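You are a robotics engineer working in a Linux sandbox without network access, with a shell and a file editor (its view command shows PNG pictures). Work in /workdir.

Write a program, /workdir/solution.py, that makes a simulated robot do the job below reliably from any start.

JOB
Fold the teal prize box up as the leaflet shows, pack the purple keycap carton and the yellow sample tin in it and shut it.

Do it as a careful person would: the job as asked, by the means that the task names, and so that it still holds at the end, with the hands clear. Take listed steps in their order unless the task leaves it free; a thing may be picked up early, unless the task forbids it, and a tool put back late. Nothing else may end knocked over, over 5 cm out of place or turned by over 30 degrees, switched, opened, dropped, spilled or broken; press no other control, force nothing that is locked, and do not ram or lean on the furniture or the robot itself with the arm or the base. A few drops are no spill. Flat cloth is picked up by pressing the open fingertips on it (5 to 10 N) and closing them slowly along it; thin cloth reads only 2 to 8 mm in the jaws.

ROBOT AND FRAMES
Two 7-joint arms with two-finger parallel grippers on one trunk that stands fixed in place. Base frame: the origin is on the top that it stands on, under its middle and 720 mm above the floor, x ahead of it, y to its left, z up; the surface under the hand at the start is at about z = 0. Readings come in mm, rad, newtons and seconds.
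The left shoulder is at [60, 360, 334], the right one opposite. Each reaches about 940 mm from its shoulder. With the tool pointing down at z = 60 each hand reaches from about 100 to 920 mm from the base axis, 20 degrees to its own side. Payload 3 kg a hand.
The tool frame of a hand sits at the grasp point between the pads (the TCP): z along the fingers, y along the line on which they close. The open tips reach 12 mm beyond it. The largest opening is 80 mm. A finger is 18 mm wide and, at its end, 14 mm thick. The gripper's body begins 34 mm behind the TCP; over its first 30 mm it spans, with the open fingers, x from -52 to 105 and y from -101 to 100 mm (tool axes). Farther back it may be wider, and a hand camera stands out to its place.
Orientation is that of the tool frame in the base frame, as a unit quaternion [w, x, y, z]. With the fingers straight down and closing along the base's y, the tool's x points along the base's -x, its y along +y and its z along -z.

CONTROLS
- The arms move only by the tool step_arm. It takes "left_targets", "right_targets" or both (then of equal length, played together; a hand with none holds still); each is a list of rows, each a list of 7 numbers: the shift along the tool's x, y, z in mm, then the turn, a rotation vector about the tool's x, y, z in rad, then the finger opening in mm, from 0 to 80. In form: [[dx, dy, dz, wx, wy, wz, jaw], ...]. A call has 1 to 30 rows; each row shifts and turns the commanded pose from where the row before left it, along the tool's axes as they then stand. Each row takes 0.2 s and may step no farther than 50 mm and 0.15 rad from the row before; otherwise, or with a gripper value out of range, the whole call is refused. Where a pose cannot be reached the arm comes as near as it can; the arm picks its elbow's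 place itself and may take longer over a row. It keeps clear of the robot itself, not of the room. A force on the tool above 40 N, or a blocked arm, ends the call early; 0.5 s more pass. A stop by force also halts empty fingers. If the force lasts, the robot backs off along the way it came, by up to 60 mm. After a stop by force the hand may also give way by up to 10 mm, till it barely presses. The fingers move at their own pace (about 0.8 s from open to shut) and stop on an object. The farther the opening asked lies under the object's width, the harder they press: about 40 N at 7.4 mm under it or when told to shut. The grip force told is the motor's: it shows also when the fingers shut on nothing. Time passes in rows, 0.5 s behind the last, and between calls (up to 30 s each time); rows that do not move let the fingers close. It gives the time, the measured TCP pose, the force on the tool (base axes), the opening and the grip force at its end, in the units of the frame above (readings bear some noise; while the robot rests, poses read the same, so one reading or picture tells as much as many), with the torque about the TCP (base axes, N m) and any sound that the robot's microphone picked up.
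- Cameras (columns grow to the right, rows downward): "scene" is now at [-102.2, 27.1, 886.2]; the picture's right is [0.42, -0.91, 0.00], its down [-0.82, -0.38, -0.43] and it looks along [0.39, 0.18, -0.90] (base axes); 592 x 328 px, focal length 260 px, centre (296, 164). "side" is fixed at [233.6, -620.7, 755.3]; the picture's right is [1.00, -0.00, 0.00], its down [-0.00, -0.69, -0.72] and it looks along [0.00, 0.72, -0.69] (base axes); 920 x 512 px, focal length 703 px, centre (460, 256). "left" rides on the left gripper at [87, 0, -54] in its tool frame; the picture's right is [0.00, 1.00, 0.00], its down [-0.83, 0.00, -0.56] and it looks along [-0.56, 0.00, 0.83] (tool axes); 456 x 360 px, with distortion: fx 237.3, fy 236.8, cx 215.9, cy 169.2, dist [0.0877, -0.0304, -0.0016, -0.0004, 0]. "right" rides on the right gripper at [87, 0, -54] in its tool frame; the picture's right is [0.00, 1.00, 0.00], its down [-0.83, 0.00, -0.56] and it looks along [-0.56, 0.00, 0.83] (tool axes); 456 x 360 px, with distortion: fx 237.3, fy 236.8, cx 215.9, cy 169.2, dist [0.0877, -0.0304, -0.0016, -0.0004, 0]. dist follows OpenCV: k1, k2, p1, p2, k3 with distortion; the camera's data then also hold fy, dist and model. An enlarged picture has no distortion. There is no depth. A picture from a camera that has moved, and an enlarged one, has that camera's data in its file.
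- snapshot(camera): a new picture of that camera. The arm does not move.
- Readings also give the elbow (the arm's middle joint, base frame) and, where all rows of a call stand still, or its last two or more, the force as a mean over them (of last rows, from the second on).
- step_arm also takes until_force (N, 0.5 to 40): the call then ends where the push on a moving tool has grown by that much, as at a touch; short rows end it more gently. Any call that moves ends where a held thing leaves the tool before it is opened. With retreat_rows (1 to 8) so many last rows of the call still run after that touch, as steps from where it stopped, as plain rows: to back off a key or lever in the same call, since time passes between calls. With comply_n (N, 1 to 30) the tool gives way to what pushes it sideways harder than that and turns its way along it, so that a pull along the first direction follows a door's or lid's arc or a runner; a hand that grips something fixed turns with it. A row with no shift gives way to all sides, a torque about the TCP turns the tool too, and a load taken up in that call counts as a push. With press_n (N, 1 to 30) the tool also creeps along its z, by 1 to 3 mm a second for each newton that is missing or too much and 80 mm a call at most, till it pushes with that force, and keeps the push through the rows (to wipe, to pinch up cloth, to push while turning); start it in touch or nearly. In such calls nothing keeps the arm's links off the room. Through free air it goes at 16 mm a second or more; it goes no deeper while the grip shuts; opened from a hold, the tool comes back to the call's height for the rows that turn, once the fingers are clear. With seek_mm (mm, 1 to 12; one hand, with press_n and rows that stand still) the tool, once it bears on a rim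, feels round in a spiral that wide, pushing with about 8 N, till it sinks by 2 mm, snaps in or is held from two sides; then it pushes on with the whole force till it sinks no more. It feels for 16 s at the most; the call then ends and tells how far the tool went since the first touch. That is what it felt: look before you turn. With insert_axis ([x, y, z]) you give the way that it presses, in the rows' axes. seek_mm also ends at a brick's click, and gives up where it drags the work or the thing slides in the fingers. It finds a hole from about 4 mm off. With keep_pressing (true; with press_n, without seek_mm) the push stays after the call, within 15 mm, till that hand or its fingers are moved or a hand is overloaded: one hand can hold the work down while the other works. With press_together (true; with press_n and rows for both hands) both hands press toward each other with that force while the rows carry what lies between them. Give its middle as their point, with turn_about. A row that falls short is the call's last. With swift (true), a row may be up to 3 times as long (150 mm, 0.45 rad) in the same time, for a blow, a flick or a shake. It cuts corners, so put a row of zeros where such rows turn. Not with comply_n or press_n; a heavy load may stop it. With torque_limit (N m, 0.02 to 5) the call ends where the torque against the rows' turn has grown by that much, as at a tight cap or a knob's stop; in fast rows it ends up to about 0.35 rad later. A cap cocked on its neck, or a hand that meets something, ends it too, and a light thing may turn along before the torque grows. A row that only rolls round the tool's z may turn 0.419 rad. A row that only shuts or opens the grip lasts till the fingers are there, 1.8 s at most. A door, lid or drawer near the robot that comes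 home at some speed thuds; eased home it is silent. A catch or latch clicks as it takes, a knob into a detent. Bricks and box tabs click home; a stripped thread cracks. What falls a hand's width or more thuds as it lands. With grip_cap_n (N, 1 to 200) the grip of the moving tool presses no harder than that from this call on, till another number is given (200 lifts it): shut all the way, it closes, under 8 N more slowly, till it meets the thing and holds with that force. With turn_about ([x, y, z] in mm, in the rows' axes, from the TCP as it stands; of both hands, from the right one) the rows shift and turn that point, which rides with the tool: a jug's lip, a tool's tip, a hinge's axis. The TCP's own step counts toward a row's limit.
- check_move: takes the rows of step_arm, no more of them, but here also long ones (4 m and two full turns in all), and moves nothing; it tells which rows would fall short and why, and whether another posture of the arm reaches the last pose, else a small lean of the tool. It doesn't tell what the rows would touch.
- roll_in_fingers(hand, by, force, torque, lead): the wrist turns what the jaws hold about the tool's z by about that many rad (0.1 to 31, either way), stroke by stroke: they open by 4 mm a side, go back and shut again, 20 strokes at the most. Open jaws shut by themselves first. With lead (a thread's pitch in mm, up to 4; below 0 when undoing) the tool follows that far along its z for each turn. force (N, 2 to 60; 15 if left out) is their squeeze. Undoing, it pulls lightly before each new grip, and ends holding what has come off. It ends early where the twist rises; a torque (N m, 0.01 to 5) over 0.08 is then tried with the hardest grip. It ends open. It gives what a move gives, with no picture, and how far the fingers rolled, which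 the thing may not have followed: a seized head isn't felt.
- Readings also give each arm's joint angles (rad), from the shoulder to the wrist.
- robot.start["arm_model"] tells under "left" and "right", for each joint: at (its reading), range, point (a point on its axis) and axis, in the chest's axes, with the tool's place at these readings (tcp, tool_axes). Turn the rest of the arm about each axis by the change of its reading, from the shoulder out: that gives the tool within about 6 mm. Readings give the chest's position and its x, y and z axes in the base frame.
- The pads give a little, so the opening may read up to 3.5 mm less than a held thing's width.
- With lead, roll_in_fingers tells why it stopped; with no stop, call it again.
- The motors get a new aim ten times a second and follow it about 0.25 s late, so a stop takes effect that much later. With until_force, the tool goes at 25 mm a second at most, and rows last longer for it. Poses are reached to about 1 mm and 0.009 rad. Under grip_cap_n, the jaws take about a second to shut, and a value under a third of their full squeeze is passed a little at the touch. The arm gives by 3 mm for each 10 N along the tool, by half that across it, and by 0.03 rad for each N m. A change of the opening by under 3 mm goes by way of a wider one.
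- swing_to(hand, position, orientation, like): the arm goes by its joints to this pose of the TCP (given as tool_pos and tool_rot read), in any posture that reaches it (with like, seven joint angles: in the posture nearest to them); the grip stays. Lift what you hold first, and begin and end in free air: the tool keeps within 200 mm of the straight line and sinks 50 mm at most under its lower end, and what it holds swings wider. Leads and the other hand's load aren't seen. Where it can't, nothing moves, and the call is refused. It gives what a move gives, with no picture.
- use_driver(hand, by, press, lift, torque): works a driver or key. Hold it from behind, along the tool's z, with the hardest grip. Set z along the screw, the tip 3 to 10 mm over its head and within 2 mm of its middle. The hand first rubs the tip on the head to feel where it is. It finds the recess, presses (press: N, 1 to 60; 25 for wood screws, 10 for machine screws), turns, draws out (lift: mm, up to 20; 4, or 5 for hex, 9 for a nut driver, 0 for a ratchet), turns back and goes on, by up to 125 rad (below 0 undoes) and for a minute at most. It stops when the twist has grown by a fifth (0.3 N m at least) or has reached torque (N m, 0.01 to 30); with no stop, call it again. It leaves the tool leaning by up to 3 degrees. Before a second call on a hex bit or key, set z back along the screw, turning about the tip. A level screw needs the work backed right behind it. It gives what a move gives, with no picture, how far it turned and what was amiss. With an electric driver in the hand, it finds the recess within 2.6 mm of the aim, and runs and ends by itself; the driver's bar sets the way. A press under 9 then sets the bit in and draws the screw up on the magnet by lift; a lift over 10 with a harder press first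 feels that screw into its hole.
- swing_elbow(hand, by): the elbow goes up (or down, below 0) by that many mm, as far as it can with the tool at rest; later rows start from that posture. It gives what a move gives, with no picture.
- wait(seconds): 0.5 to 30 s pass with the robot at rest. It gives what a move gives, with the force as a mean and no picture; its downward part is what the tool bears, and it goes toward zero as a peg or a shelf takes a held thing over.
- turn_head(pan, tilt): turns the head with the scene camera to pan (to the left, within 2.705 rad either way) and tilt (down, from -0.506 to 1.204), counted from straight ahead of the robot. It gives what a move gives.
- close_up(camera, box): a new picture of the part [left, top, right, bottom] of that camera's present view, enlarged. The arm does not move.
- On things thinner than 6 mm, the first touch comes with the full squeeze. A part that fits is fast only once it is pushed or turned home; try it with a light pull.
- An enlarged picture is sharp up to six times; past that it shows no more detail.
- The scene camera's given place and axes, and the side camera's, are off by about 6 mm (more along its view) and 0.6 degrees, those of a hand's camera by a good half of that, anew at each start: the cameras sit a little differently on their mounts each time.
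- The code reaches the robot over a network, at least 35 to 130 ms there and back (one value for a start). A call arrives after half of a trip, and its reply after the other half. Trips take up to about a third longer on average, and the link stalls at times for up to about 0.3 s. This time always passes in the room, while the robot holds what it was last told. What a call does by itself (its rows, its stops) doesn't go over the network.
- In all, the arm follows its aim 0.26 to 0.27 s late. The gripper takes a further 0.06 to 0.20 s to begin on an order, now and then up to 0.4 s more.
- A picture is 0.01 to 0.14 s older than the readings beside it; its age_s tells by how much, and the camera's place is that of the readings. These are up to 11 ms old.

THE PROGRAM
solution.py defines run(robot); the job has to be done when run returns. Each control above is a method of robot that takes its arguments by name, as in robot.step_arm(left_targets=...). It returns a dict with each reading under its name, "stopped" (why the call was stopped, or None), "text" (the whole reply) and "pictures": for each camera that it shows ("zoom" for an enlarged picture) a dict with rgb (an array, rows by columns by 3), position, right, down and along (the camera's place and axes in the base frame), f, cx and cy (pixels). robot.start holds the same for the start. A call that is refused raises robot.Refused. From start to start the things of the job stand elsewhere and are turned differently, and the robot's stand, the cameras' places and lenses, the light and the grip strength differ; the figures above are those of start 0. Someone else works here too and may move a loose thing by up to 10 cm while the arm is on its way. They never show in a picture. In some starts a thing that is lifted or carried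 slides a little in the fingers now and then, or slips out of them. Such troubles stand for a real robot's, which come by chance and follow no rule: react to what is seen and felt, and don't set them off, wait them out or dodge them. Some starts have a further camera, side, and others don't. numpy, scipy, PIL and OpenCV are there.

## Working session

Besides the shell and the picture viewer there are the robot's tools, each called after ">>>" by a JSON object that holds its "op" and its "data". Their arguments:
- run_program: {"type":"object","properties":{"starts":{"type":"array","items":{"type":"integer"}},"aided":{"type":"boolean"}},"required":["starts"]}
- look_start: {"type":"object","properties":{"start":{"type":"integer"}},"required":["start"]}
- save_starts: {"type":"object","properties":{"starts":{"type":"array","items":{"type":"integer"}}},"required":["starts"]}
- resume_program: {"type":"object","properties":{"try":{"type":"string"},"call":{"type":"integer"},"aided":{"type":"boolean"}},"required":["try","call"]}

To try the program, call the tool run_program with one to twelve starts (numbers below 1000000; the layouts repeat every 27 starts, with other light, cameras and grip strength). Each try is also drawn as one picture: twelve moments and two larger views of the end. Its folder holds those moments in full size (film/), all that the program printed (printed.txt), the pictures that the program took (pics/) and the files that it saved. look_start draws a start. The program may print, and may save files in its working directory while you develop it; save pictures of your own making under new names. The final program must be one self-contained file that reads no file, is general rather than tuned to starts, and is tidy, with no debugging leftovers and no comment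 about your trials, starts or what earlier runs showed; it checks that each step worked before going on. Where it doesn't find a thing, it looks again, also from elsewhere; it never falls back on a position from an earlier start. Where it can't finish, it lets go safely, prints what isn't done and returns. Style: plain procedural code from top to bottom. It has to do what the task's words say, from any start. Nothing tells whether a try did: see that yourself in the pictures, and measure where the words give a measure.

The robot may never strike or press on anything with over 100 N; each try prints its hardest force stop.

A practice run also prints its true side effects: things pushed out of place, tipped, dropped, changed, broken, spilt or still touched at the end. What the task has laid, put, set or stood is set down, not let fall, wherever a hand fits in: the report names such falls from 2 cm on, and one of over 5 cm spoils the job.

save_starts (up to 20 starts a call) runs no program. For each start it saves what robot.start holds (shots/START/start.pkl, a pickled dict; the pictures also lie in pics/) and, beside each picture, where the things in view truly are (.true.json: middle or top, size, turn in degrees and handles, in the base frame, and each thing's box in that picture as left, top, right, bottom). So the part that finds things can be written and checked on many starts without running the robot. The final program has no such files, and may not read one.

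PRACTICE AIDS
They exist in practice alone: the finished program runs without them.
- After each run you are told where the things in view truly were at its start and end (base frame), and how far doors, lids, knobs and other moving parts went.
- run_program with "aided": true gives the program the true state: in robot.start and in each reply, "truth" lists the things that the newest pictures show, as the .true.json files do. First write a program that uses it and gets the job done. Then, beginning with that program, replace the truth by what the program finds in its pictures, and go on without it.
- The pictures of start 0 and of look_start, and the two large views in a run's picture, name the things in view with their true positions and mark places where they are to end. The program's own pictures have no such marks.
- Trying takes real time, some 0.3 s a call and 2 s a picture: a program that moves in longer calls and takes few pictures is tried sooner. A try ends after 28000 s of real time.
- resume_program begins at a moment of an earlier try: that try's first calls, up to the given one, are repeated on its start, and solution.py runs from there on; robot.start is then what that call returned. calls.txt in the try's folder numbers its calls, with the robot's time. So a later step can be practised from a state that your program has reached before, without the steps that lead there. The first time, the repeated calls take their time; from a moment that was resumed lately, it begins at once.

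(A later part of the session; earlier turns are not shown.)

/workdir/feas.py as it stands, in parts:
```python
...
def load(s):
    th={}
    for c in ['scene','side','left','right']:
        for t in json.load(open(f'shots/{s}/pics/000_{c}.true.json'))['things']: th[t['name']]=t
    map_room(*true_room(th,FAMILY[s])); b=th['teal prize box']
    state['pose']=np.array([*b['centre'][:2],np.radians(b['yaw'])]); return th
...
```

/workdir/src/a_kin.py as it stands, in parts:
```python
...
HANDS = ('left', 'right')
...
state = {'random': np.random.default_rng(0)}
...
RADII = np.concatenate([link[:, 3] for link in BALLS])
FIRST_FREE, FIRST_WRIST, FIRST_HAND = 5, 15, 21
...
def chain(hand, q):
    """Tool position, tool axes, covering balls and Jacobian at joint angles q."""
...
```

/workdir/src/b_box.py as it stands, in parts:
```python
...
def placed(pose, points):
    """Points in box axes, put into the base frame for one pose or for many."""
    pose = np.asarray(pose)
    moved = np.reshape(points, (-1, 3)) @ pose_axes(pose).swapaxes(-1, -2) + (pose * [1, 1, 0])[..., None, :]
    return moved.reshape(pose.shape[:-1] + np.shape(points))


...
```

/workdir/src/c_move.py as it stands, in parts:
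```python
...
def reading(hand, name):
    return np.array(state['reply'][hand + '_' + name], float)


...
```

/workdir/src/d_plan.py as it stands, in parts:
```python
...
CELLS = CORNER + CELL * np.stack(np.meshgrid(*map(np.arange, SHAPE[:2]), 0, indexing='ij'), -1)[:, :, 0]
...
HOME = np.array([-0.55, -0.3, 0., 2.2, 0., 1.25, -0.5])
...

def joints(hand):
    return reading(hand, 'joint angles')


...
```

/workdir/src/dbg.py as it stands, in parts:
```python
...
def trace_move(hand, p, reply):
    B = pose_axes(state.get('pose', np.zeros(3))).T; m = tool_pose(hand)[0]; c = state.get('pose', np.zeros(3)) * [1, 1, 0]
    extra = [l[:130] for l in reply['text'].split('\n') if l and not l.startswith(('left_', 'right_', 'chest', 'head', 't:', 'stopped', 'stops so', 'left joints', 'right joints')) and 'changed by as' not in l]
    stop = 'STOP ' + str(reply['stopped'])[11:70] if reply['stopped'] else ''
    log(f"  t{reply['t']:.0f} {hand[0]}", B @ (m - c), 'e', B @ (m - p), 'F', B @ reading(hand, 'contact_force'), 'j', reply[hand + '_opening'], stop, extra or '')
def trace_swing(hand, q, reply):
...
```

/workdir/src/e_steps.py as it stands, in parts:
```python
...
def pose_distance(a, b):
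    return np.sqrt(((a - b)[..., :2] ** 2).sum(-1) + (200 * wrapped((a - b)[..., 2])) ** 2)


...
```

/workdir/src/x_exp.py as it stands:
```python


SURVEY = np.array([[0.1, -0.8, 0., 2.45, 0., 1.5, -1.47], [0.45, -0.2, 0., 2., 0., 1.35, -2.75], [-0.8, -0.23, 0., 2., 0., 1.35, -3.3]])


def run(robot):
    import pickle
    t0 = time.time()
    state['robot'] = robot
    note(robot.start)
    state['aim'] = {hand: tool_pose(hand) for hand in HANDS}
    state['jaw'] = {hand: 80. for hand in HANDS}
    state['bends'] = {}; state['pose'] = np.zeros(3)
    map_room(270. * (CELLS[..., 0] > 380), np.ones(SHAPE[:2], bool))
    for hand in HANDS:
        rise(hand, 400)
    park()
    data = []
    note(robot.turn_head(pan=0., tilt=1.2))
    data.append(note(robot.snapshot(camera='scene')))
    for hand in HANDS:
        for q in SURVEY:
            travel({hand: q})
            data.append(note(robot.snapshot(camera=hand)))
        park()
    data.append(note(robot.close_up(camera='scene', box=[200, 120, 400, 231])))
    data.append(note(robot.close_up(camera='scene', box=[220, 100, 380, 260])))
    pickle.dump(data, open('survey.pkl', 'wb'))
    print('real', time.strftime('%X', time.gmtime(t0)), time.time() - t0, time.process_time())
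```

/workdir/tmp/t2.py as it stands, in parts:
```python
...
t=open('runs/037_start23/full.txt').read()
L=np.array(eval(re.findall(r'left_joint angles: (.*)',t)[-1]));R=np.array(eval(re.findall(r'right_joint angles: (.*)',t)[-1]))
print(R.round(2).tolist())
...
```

>>> {"op": "run_program", "data": {"starts": [0,3,7,8,1,11]}}

```text
start 0: the program ran to its end; ended at 37 s after 24 calls; force stops 0; side effects: none; picture: runs/058_start0/film.png
truly, at the start (base frame, mm): teal prize box middle [246.0, 215.0, 2.0], turned 149.0 degrees; purple keycap carton middle [407.0, 18.0, 16.0], turned 23.0 degrees; teal prize box inside top [245.0, 213.0, 3.0], turned 149.0 degrees; yellow sample tin middle [482.0, 50.0, 16.0], turned 23.0 degrees; prizes board middle [448.0, 23.0, 4.0], turned 23.0 degrees; teal prize box inner wall middle [329.0, 354.0, 2.0], turned to -0.0 degrees (shut 90.0, open 0.0); teal prize box wall top middle [314.0, 329.0, 2.0], turned to -0.0 degrees (shut 90.0, open 0.0); teal prize box left front ear middle [398.0, 243.0, 2.0], turned to -0.0 degrees (shut 90.0, open 0.0); teal prize box front wall middle [299.0, 303.0, 2.0], turned to -0.0 degrees (shut 90.0, open 0.0); teal prize box left side middle [345.0, 155.0, 2.0], turned to -0.0 degrees (shut 90.0, open 0.0); orange t-shirt middle [361.0, -231.0, 28.0]; teal prize box left back ear middle [292.0, 67.0, 2.0], turned to 0.0 degrees (shut 90.0, open 0.0); teal prize box right front ear middle [199.0, 362.0, 2.0], turned to -0.0 degrees (shut 90.0, open 0.0)
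truly, at the end (base frame, mm): teal prize box middle [246.0, 215.0, 2.0], turned 149.0 degrees; purple keycap carton middle [407.0, 18.0, 16.0], turned 23.0 degrees; teal prize box inside top [245.0, 213.0, 3.0], turned 149.0 degrees; yellow sample tin middle [482.0, 50.0, 16.0], turned 23.0 degrees
truly, parts that move: teal prize box inner wall turns from 90 (shut) to 0 (open) degrees: -0 at the start, -0 to -0 on the way, -0 at the end; teal prize box wall top turns from 90 (shut) to 0 (open) degrees: -0 at the start, -0 to -0 on the way, -0 at the end; teal prize box left front ear turns from 90 (shut) to 0 (open) degrees: -0 at the start, -0 to -0 on the way, -0 at the end; teal prize box front wall turns from 90 (shut) to 0 (open) degrees: -0 at the start, -0 to -0 on the way, -0 at the end; teal prize box left side turns from 90 (shut) to 0 (open) degrees: -0 at the start, -0 to -0 on the way, -0 at the end; teal prize box left back ear turns from 90 (shut) to 0 (open) degrees: 0 at the start, 0 to 0 on the way, 0 at the end; teal prize box right front ear turns from 90 (shut) to 0 (open) degrees: -0 at the start, -0 to -0 on the way, -0 at the end
real 01:02:53 32.14195919036865 1.894822221

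start 3: the program ran to its end; ended at 36 s after 24 calls; force stops 0; side effects: none; picture: runs/058_start3/film.png
truly, at the start (base frame, mm): teal prize box middle [189.0, 204.0, 2.0], turned 127.0 degrees; purple keycap carton middle [530.0, -47.0, 16.0], turned -171.0 degrees; teal prize box inside top [188.0, 203.0, 3.0], turned 127.0 degrees; yellow sample tin middle [449.0, -60.0, 16.0], turned -171.0 degrees; orange t-shirt middle [432.0, -301.0, 28.0]; teal prize box inner wall middle [319.0, 302.0, 2.0], turned to 0.0 degrees (shut 90.0, open 0.0); teal prize box wall top middle [296.0, 284.0, 2.0], turned to 0.0 degrees (shut 90.0, open 0.0); teal prize box front wall middle [272.0, 267.0, 2.0], turned to -0.0 degrees (shut 90.0, open 0.0); teal prize box left front ear middle [341.0, 173.0, 2.0], turned to -0.0 degrees (shut 90.0, open 0.0); teal prize box right front ear middle [202.0, 359.0, 2.0], turned to -0.0 degrees (shut 90.0, open 0.0); prizes board middle [489.0, -41.0, 4.0], turned -171.0 degrees
truly, at the end (base frame, mm): teal prize box middle [189.0, 204.0, 2.0], turned 127.0 degrees; purple keycap carton middle [530.0, -47.0, 16.0], turned -171.0 degrees; teal prize box inside top [188.0, 203.0, 3.0], turned 127.0 degrees; yellow sample tin middle [449.0, -60.0, 16.0], turned -171.0 degrees
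truly, parts that move: teal prize box inner wall turns from 90 (shut) to 0 (open) degrees: 0 at the start, 0 to 0 on the way, 0 at the end; teal prize box wall top turns from 90 (shut) to 0 (open) degrees: 0 at the start, 0 to 0 on the way, 0 at the end; teal prize box front wall turns from 90 (shut) to 0 (open) degrees: -0 at the start, -0 to -0 on the way, -0 at the end; teal prize box left front ear turns from 90 (shut) to 0 (open) degrees: -0 at the start, -0 to -0 on the way, -0 at the end; teal prize box right front ear turns from 90 (shut) to 0 (open) degrees: -0 at the start, -0 to -0 on the way, -0 at the end
real 01:02:55 30.564873456954956 1.590823958

start 7: the program ran to its end; ended at 37 s after 24 calls; force stops 0; side effects: none; picture: runs/058_start7/film.png
truly, at the start (base frame, mm): teal prize box middle [152.0, -163.0, 2.0], turned 162.0 degrees; purple keycap carton middle [37.0, 125.0, 16.0], turned 113.0 degrees; teal prize box inside top [152.0, -165.0, 3.0], turned 162.0 degrees; yellow sample tin middle [5.0, 201.0, 16.0], turned 113.0 degrees; leaflet middle [538.0, -280.0, 133.0], turned -95.0 degrees; teal prize box left back ear middle [231.0, -296.0, 2.0], turned to 0.0 degrees (shut 90.0, open 0.0); teal prize box left side middle [263.0, -199.0, 2.0], turned to -0.0 degrees (shut 90.0, open 0.0); teal prize box left lid wing middle [190.0, -390.0, 2.0], turned to 0.0 degrees (shut 90.0, open 0.0); teal prize box left front ear middle [294.0, -101.0, 2.0], turned to -0.0 degrees (shut 90.0, open 0.0); teal t-shirt middle [556.0, -689.0, 28.0]; folded purple t-shirt middle [321.0, -681.0, 31.0], turned -89.0 degrees; folded purple t-shirt middle [314.0, -676.0, 10.0], turned -91.0 degrees
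truly, at the end (base frame, mm): teal prize box middle [152.0, -163.0, 2.0], turned 162.0 degrees; purple keycap carton middle [37.0, 125.0, 16.0], turned 113.0 degrees; teal prize box inside top [152.0, -165.0, 3.0], turned 162.0 degrees; yellow sample tin middle [5.0, 201.0, 16.0], turned 113.0 degrees; teal t-shirt middle [556.0, -689.0, 28.0]; folded purple t-shirt middle [321.0, -681.0, 31.0], turned -89.0 degrees; folded purple t-shirt middle [314.0, -676.0, 10.0], turned -91.0 degrees
truly, parts that move: teal prize box left back ear turns from 90 (shut) to 0 (open) degrees: 0 at the start, 0 to 0 on the way, 0 at the end; teal prize box left side turns from 90 (shut) to 0 (open) degrees: -0 at the start, -0 to -0 on the way, -0 at the end; teal prize box left lid wing turns from 90 (shut) to 0 (open) degrees: 0 at the start, 0 to 0 on the way, 0 at the end; teal prize box left front ear turns from 90 (shut) to 0 (open) degrees: -0 at the start, -0 to -0 on the way, -0 at the end
real 01:02:55 30.872457027435303 1.712224687

start 8: the program ran to its end; ended at 34 s after 24 calls; force stops 0; side effects: none; picture: runs/058_start8/film.png
truly, at the start (base frame, mm): teal prize box middle [122.0, -180.0, 2.0], turned -68.0 degrees; purple keycap carton middle [6.0, 181.0, 16.0], turned -5.0 degrees; teal prize box inside top [123.0, -179.0, 3.0], turned -68.0 degrees; yellow sample tin middle [88.0, 174.0, 16.0], turned -5.0 degrees; leaflet middle [581.0, -122.0, 133.0], turned -85.0 degrees; teal t-shirt middle [556.0, -639.0, 28.0]; teal prize box lid flap middle [396.0, -72.0, 2.0], turned to -0.0 degrees (shut 90.0, open 0.0); folded purple t-shirt middle [321.0, -631.0, 31.0], turned -89.0 degrees; folded purple t-shirt middle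 [314.0, -626.0, 10.0], turned -91.0 degrees; teal prize box lid middle [309.0, -106.0, 2.0], turned to 0.0 degrees (shut 90.0, open 0.0); teal prize box right lid wing middle [351.0, -203.0, 2.0], turned to 0.0 degrees (shut 90.0, open 0.0); teal prize box left lid wing middle [273.0, -7.0, 2.0], turned to 0.0 degrees (shut 90.0, open 0.0)
truly, at the end (base frame, mm): teal prize box middle [122.0, -180.0, 2.0], turned -68.0 degrees; purple keycap carton middle [6.0, 181.0, 16.0], turned -5.0 degrees; teal prize box inside top [123.0, -179.0, 3.0], turned -68.0 degrees; yellow sample tin middle [88.0, 174.0, 16.0], turned -5.0 degrees; teal t-shirt middle [556.0, -639.0, 28.0]; folded purple t-shirt middle [321.0, -631.0, 31.0], turned -89.0 degrees; folded purple t-shirt middle [314.0, -626.0, 10.0], turned -91.0 degrees
truly, parts that move: teal prize box lid flap turns from 90 (shut) to 0 (open) degrees: -0 at the start, -0 to -0 on the way, -0 at the end; teal prize box lid turns from 90 (shut) to 0 (open) degrees: 0 at the start, 0 to 0 on the way, 0 at the end; teal prize box right lid wing turns from 90 (shut) to 0 (open) degrees: 0 at the start, 0 to 0 on the way, 0 at the end; teal prize box left lid wing turns from 90 (shut) to 0 (open) degrees: 0 at the start, 0 to 0 on the way, 0 at the end; teal prize box right back ear turns from 90 (shut) to 0 (open) degrees: 0 at the start, 0 to 0 on the way, 0 at the end
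real 01:02:54 30.982446670532227 1.813739712

start 1: the program ran to its end; ended at 38 s after 26 calls; force stops 0; side effects: none; picture: runs/058_start1/film.png
truly, at the start (base frame, mm): teal prize box middle [97.0, 168.0, 2.0], turned -80.0 degrees; purple keycap carton middle [176.0, 603.0, 16.0], turned 175.0 degrees; teal prize box inside top [98.0, 168.0, 3.0], turned -80.0 degrees; yellow sample tin middle [94.0, 610.0, 16.0], turned 175.0 degrees; leaflet middle [619.0, 151.0, 133.0], turned -90.0 degrees; prizes board middle [137.0, 619.0, 4.0], turned 175.0 degrees; teal prize box lid flap middle [387.0, 217.0, 2.0], turned to -0.0 degrees (shut 90.0, open 0.0); teal prize box right lid wing middle [316.0, 98.0, 2.0], turned to 0.0 degrees (shut 90.0, open 0.0); orange t-shirt middle [358.0, 668.0, 28.0]; teal prize box lid middle [295.0, 201.0, 2.0], turned to -0.0 degrees (shut 90.0, open 0.0); teal t-shirt middle [606.0, -289.0, 28.0]
truly, at the end (base frame, mm): teal prize box middle [97.0, 168.0, 2.0], turned -80.0 degrees; purple keycap carton middle [176.0, 603.0, 16.0], turned 175.0 degrees; teal prize box inside top [98.0, 168.0, 3.0], turned -80.0 degrees; yellow sample tin middle [94.0, 610.0, 16.0], turned 175.0 degrees; orange t-shirt middle [358.0, 668.0, 28.0]
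truly, parts that move: teal prize box lid flap turns from 90 (shut) to 0 (open) degrees: -0 at the start, -0 to -0 on the way, -0 at the end; teal prize box right lid wing turns from 90 (shut) to 0 (open) degrees: 0 at the start, 0 to 0 on the way, 0 at the end; teal prize box lid turns from 90 (shut) to 0 (open) degrees: -0 at the start, -0 to -0 on the way, -0 at the end
real 01:03:26 27.797499656677246 0.949250711

start 11: the program ran to its end; ended at 37 s after 24 calls; force stops 0; side effects: none; picture: runs/058_start11/film.png
truly, at the start (base frame, mm): teal prize box middle [103.0, 153.0, 2.0], turned 26.0 degrees; purple keycap carton middle [461.0, -51.0, 16.0], turned 85.0 degrees; teal prize box inside top [103.0, 155.0, 3.0], turned 26.0 degrees; yellow sample tin middle [468.0, 31.0, 16.0], turned 85.0 degrees; prizes board middle [477.0, -12.0, 4.0], turned 85.0 degrees; orange t-shirt middle [361.0, -301.0, 28.0]
truly, at the end (base frame, mm): teal prize box middle [103.0, 153.0, 2.0], turned 26.0 degrees; purple keycap carton middle [461.0, -51.0, 16.0], turned 85.0 degrees; teal prize box inside top [103.0, 155.0, 3.0], turned 26.0 degrees; yellow sample tin middle [468.0, 31.0, 16.0], turned 85.0 degrees
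real 01:03:24 26.45659041404724 1.643732331
```

```bash
cd /workdir; for d in $(ls -d runs/* | tail -6); do echo $d $(cat $d/printed.txt); done
```

```text
runs/058_start0 real 01:02:53 32.14195919036865 1.894822221
runs/058_start1 real 01:03:26 27.797499656677246 0.949250711
runs/058_start11 real 01:03:24 26.45659041404724 1.643732331
runs/058_start3 real 01:02:55 30.564873456954956 1.590823958
runs/058_start7 real 01:02:55 30.872457027435303 1.712224687
runs/058_start8 real 01:02:54 30.982446670532227 1.813739712
```

```bash
cd /workdir && python3 - <<'E'
import pickle,numpy as np
from PIL import Image
M=Image.new('RGB',(456*4,360*4))
for r,s in enumerate((1,11)):
    D=pickle.load(open(f'runs/058_start{s}/survey.pkl','rb'))
    for k,d in enumerate(D[:8]):
        p=list(d['pictures'].values())[0]; im=Image.fromarray(p['rgb']); im.thumbnail((456,360))
        M.paste(im,((k%4)*456,(r*2+k//4)*360))
for d in D[-2:]:
    p=d['pictures']['zoom']; print({k:(v if k!='rgb' else v.shape) for k,v in p.items()})
print({k:(v if k!='rgb' else v.shape) for k,v in D[0]['pictures']['scene'].items()})
M.save('tmp/a.png')
E
```

```text
{'position': array([-1.020e+02, -1.000e-01,  8.817e+02]), 'right': array([-0.0013, -1.    ,  0.    ]), 'down': array([-0.9321,  0.0012, -0.3623]), 'along': array([ 3.623e-01, -5.000e-04, -9.321e-01]), 'f': 634.1, 'cx': 284.2, 'cy': 130.0, 'age_s': 0.019, 'rgb': (328, 592, 3)}
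{'position': array([-1.020e+02, -1.000e-01,  8.817e+02]), 'right': array([-0.0013, -1.    ,  0.    ]), 'down': array([-0.9321,  0.0012, -0.3623]), 'along': array([ 3.623e-01, -5.000e-04, -9.321e-01]), 'f': 439.9, 'cx': 287.8, 'cy': 131.2, 'age_s': 0.038, 'rgb': (328, 592, 3)}
{'position': array([-1.020e+02, -1.000e-01,  8.817e+02]), 'right': array([-0.0013, -1.    ,  0.    ]), 'down': array([-0.9321,  0.0012, -0.3623]), 'along': array([ 3.623e-01, -5.000e-04, -9.321e-01]), 'f': 214.6, 'cx': 296.0, 'cy': 164.0, 'age_s': 0.021, 'rgb': (328, 592, 3)}
```

View /workdir/tmp/a.png

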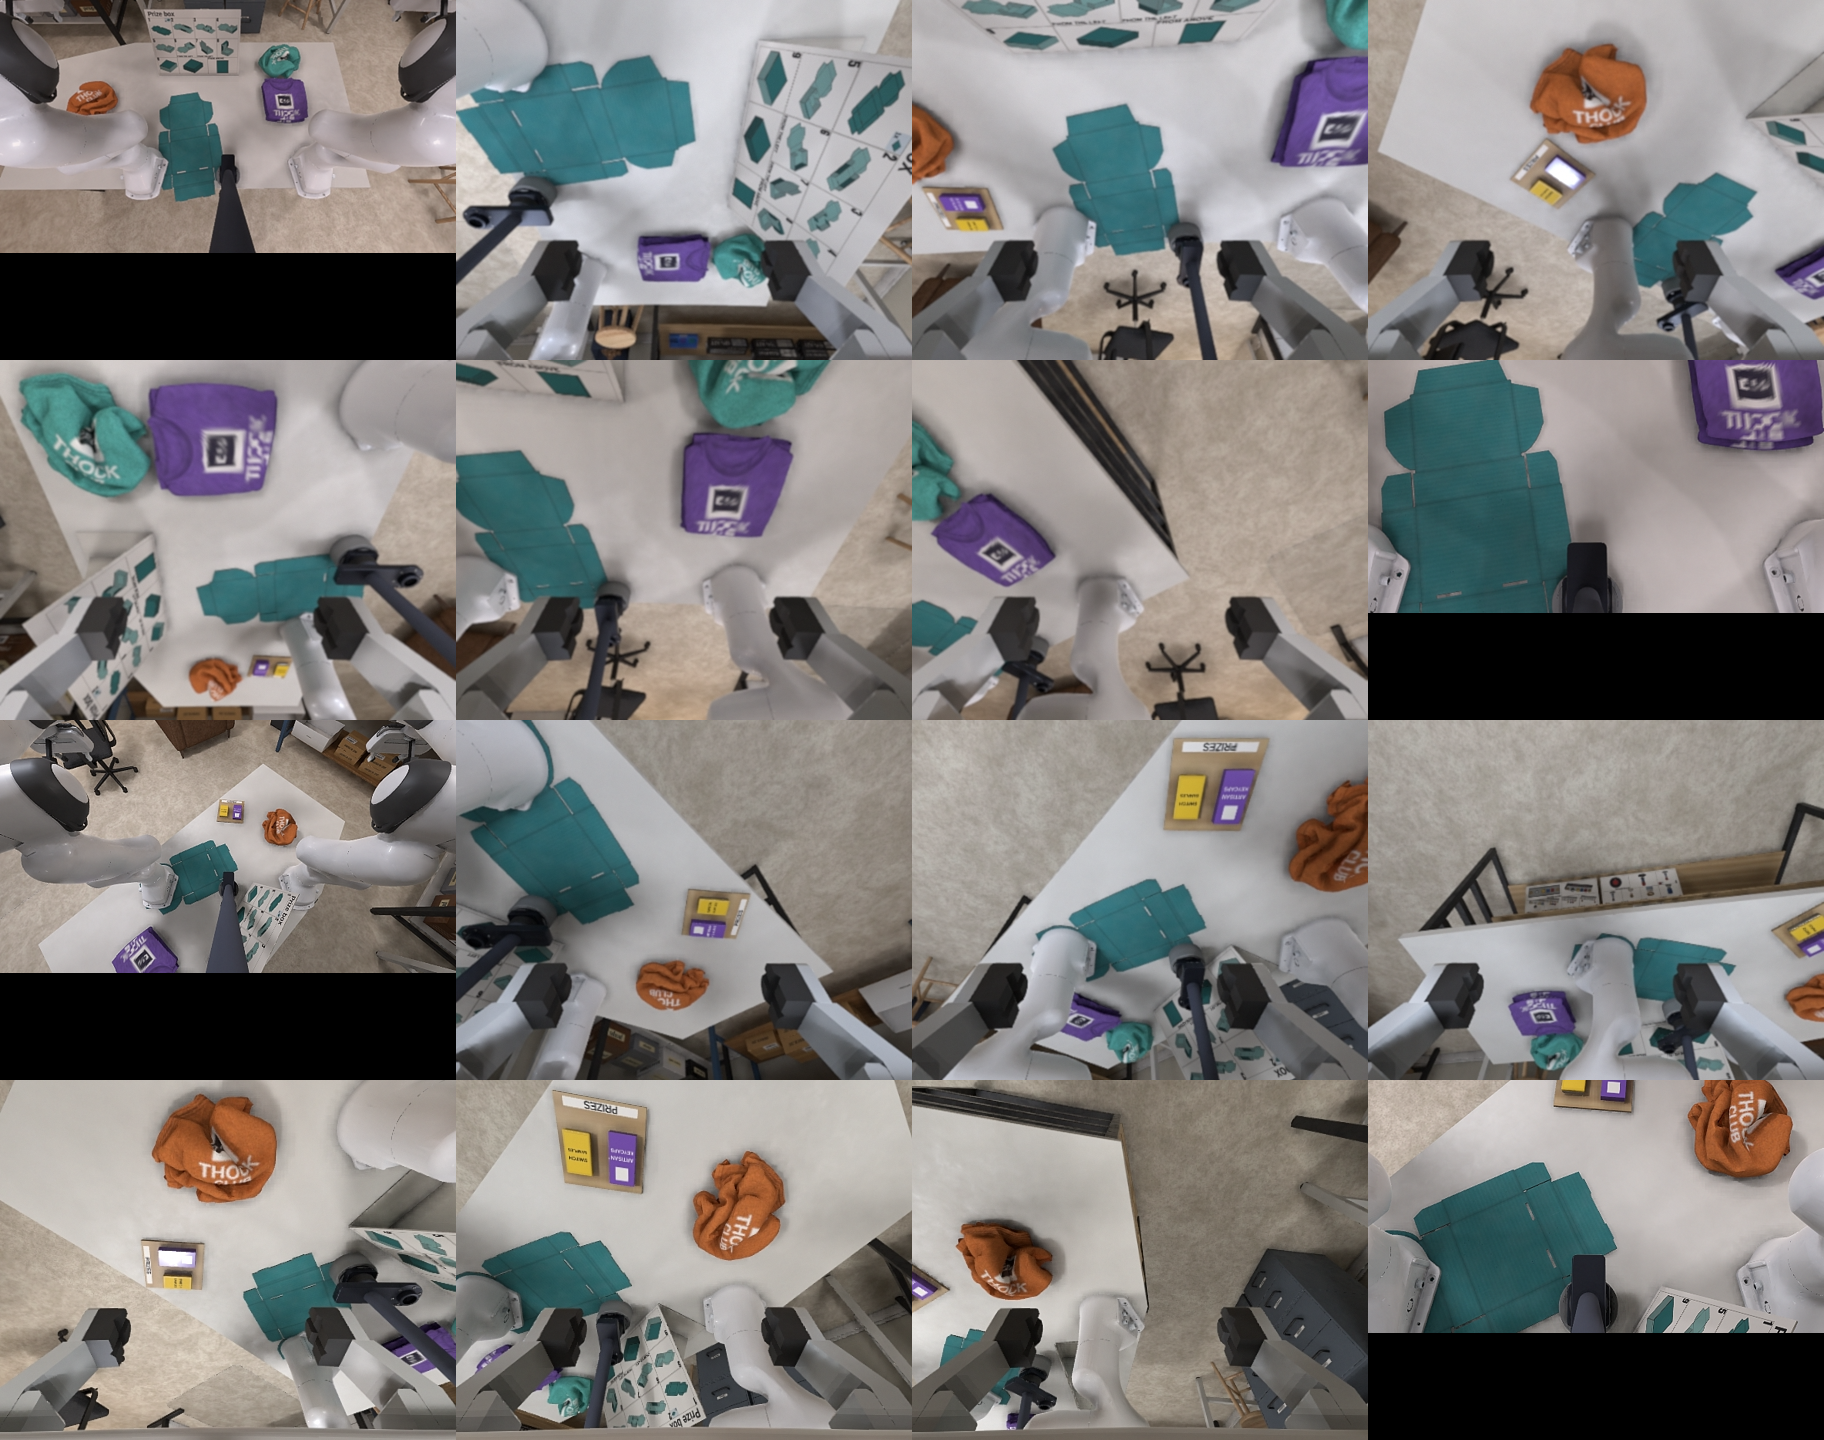

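```bash
cd /workdir && cp src/x_exp.py tmp/x_survey.py && cat > src/d2_see.py <<'E'


# ---------------------------------------------------------------- pictures

CAMERAS = ('scene', 'left', 'right')
MOUNT_DOUBT = np.array([[4., 4., 6., 0.007, 0.007, 0.007], [2.3, 2.3, 3.5, 0.004, 0.004, 0.004], [2.3, 2.3, 3.5, 0.004, 0.004, 0.004]])
STAND = np.array([(x, side * 360, z, r) for side in (1, -1) for x, z, r in (
    (-25, 0, 112), (55, 0, 100), (30, 70, 92), (60, 140, 82), (60, 210, 82), (60, 270, 90), (60, 334, 100))] + [
    (min(15, 26 - 0.2 * z), 0, z, 58 if z < 170 else 33) for z in range(0, 740, 28)], float)


def robot_balls(camera, reply):
    """Balls that cover what a camera may see of the robot."""
    balls = [STAND]
    for hand in HANDS:
        p, R, centres, _ = chain(hand, np.array(reply[hand + '_joint angles']))
        balls.append(np.column_stack([centres, RADII + 12])[:FIRST_WRIST if hand == camera else None])
        half = reply[hand + '_opening'] / 2
        fingers = np.array([(0, side * y, z, r) for side in (1, -1) for y, z, r in (
            (half + 7, 4, 15), (half + 8, -7, 16), (half + 13, -19, 19), (half + 18, -32, 23), (20, -58, 36), (65, -58, 36))])
        balls.append(np.column_stack([p + fingers[:, :3] @ R.T, fingers[:, 3]]))
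    return np.concatenate(balls)


def view_of(camera, reply):
    """A picture without distortion, with its camera's data and a mask of where the robot is in the way."""
    shot = next(iter(reply['pictures'].values()))
    rgb, focal, centre = shot['rgb'], np.array([shot['f'], shot.get('fy', shot['f'])]), np.array([shot['cx'], shot['cy']])
    if 'dist' in shot:
        rgb = cv2.undistort(rgb, np.array([[focal[0], 0, centre[0]], [0, focal[1], centre[1]], [0, 0, 1]]), np.array(shot['dist']))
    view = {'camera': CAMERAS.index(camera), 'origin': np.array(shot['position']), 'focal': focal, 'centre': centre - 0.5,
            'axes': np.column_stack([shot[name] for name in ('right', 'down', 'along')]), 'rgb': rgb.astype('f4')}
    height, width = rgb.shape[:2]
    pixels = np.stack(np.meshgrid(np.arange(1.5, width, 4), np.arange(1.5, height, 4)), -1)
    rays = np.dstack([(pixels - centre) / focal, np.ones(pixels.shape[:2])]) @ view['axes'].T
    balls = robot_balls(camera, reply) - np.append(view['origin'], 0)
    reach = np.sqrt(np.maximum((balls[:, :3] ** 2).sum(1) - balls[:, 3] ** 2, 1))
    hidden = (rays @ (balls[:, :3] / reach[:, None]).T).max(-1) > np.linalg.norm(rays, axis=-1)
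    view['clear'] = ~np.kron(hidden, np.ones((4, 4), bool))
    view['clear'][[0, 1, 2, -3, -2, -1]] = view['clear'][:, [0, 1, 2, -3, -2, -1]] = False
    return add_colours(view)


def add_colours(view):
    """Maps that are above zero where the picture shows a colour."""
    rgb = view['rgb'] / state['whites'][view['camera']]
    r, g, b = np.moveaxis(rgb, -1, 0)
    bright = rgb.max(-1) + 12
    view['teal'] = (np.minimum(g, b) - r) / bright - 0.23
    view['purple'] = np.minimum(b - g - 0.2 * bright, r - g - 0.06 * bright) / bright
    view['yellow'] = np.minimum(g - b - 0.42 * bright, g - 0.66 * r) / bright
    view['vivid'] = np.minimum(np.ptp(rgb, axis=-1) / bright - 0.36, bright / 100 - 0.4)
    view['plain'] = np.minimum(0.075 - np.ptp(cv2.blur(rgb, (3, 3)), axis=-1) / bright, bright / 100 - 0.7)
    return view


def project(view, points, mounts=None):
    """Pixels of points, and the size of a pixel at each. The camera's mount is allowed for."""
    mount = (state['mounts'] if mounts is None else mounts)[view['camera']]
    local = (points - view['origin']) @ (view['axes'] @ Rotation.from_rotvec(mount[3:]).as_matrix()) - mount[:3]
    depth = np.maximum(local[..., 2:], 1)
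    return view['centre'] + view['focal'] * local[..., :2] / depth, depth[..., 0] / view['focal'][0]


def at_pixels(image, pixels):
    column, row = (np.clip(pixels[..., i] + 0.5, 0, image.shape[1 - i] - 1).astype(int) for i in (0, 1))
    return image[row, column]


def votes(views, colour, points):
    """For each view and point: 1 where it shows the colour, -1 where it shows something else, 0 where it shows nothing."""
    return np.array([at_pixels(np.where(view[colour] > 0, 1, -1).astype('i1') * view['clear'], project(view, points)[0])
                     for view in views])


def poses_around(pose, reach, step, swing, turn):
    shifts, turns = np.arange(-reach, reach + step / 2, step), np.radians(np.arange(-swing, swing + turn / 2, turn))
    return pose + np.stack(np.meshgrid(shifts, shifts, turns), -1).reshape(-1, 3)


def best_match(views, colour, points, weights, poses):
    """The pose at which points with a positive weight show a colour and the others do not, and how well they do so."""
    scores = np.concatenate([votes(views, colour, placed(part, points)).sum(0) @ weights
                             for part in np.array_split(poses, len(poses) // 2000 + 1)])
    best = scores >= scores.max() - 1e-6
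    pose = poses[best][np.argmin(pose_distance(poses[best], poses[best].mean(0)))]
    seen = votes(views, colour, placed(pose, points))
    return pose, scores.max() / max((np.abs(seen) @ np.abs(weights)).sum(), np.abs(weights).sum() / 2)
E
cat > vis.py <<'E'
import sys,json,time,pickle,glob
exec(''.join(open('/workdir/src/'+f).read() for f in ['a_kin.py','b_box.py','c_move.py','d_plan.py','d2_see.py','e_steps.py','truth_room.py']))
from PIL import Image
np.set_printoptions(precision=1,suppress=True,linewidth=200)
def truth(s):
    th={}
    for c in ['scene','side','left','right']:
        for t in json.load(open(f'/workdir/shots/{s%27}/pics/000_{c}.true.json'))['things']: th[t['name']]=t
    return th
SURVEYS={int(f.split('start')[1].split('/')[0]):f for f in sorted(glob.glob('/workdir/runs/*/survey.pkl'))}
def survey(s):
    state['whites']=np.ones((3,3),'f4'); state['mounts']=np.zeros((3,6))
    D=pickle.load(open(SURVEYS[s],'rb'))[:7]
    return [view_of(next(iter(d['pictures'])),d) for d in D]
def sheet(ims,cols,name='tmp/a.png'):
    h=max(i.shape[0] for i in ims); w=max(i.shape[1] for i in ims)
    M=np.zeros((h*((len(ims)-1)//cols+1),w*cols,3),'u1')
    for k,i in enumerate(ims): M[k//cols*h:k//cols*h+i.shape[0],k%cols*w:k%cols*w+i.shape[1]]=np.clip(i if i.ndim==3 else i[...,None],0,255)
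    Image.fromarray(M).save('/workdir/'+name)
def top(a): return a[::-1,::-1]
E
cat > tmp/t9.py <<'E'
exec(open('/workdir/vis.py').read())
ims=[]
for s in (1,11):
    V_=survey(s)
    front=CELLS[50:85,65:115].reshape(-1,3)
    for c in range(3):
        col=np.concatenate([at_pixels(v['rgb'],project(v,front)[0])[at_pixels(v['clear']&(v['vivid']<-0.18),project(v,front)[0])] for v in V_ if v['camera']==c])
        w=np.median(col,0); state['whites'][c]=w/w.mean(); print(s,c,w)
    for v in V_: add_colours(v)
    for v in [V_[i] for i in (0,1,2,3)]:
        im=v['rgb']*0.5
        for n,c in (('plain',(255,255,255)),('vivid',(255,0,0)),('teal',(0,255,255)),('purple',(200,0,255)),('yellow',(255,255,0))): im[v[n]>0]=v['rgb'][v[n]>0]*0.5+np.array(c)*0.5
        im[~v['clear']]=v['rgb'][~v['clear']]*[0.4,0.4,0.9]
        ims.append(cv2.resize(im,(456,360)) if im.shape[1]>456 else im)
sheet(ims,4)
E
python3 tmp/t9.py
```

```text
Traceback (most recent call last):
  File "/workdir/tmp/t9.py", line 4, in <module>
    V_=survey(s)
  File "<string>", line 14, in survey
  File "<string>", line 557, in view_of
  File "<string>", line 537, in robot_balls
KeyError: 'left_joint angles'
```

View /workdir/tmp/a.png

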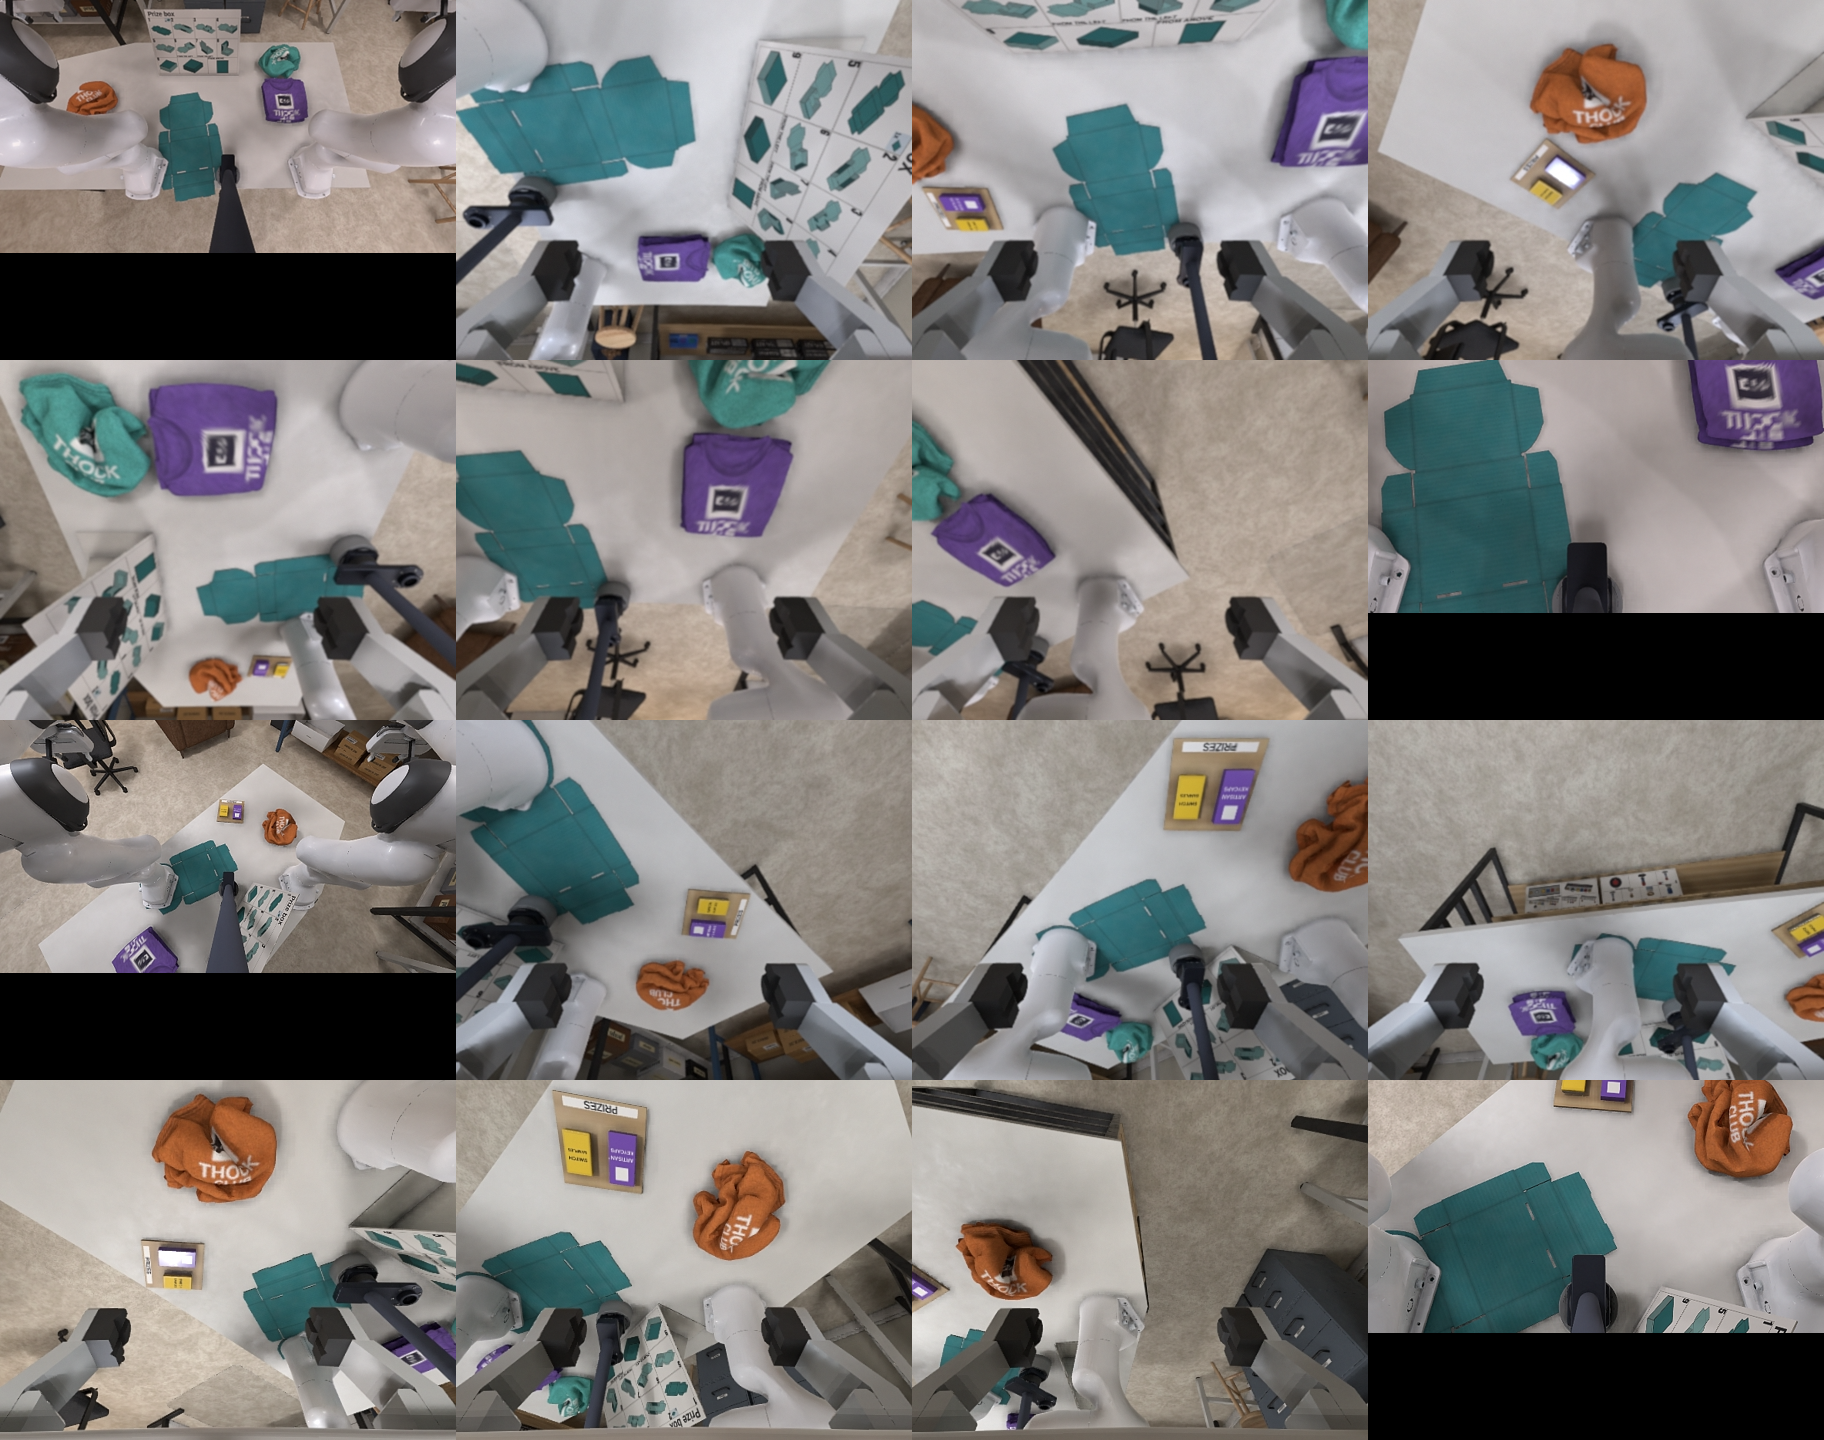

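```bash
cd /workdir && python3 - <<'E'
s=open('src/d2_see.py').read()
s=s.replace("def robot_balls(camera, reply):","def robot_balls(camera):").replace("np.array(reply[hand + '_joint angles'])","joints(hand)").replace("reply[hand + '_opening'] / 2","reading(hand, 'opening') / 2").replace("robot_balls(camera, reply)","robot_balls(camera)")
open('src/d2_see.py','w').write(s)
s=open('vis.py').read()
s=s.replace("    return [view_of(next(iter(d['pictures'])),d) for d in D]","""    SV=np.array([[0.1,-0.8,0.,2.45,0.,1.5,-1.47],[0.45,-0.2,0.,2.,0.,1.35,-2.75],[-0.8,-0.23,0.,2.,0.,1.35,-3.3]]); out=[]
    for k,d in enumerate(D):
        c=next(iter(d['pictures'])); state['reply']={h+'_joint angles':SV[(k-1)%3] if h==c else HOME for h in HANDS}|{h+'_opening':80. for h in HANDS}
        out.append(view_of(c,d))
    return out""")
open('vis.py','w').write(s)
E
python3 tmp/t9.py && echo ok
```

```text
1 0 [170. 158. 155.]
1 1 [189. 189. 194.]
1 2 [181. 174. 172.]
11 0 [196. 191. 188.]
11 1 [175. 175. 177.]
11 2 [202. 198. 193.]
ok
```

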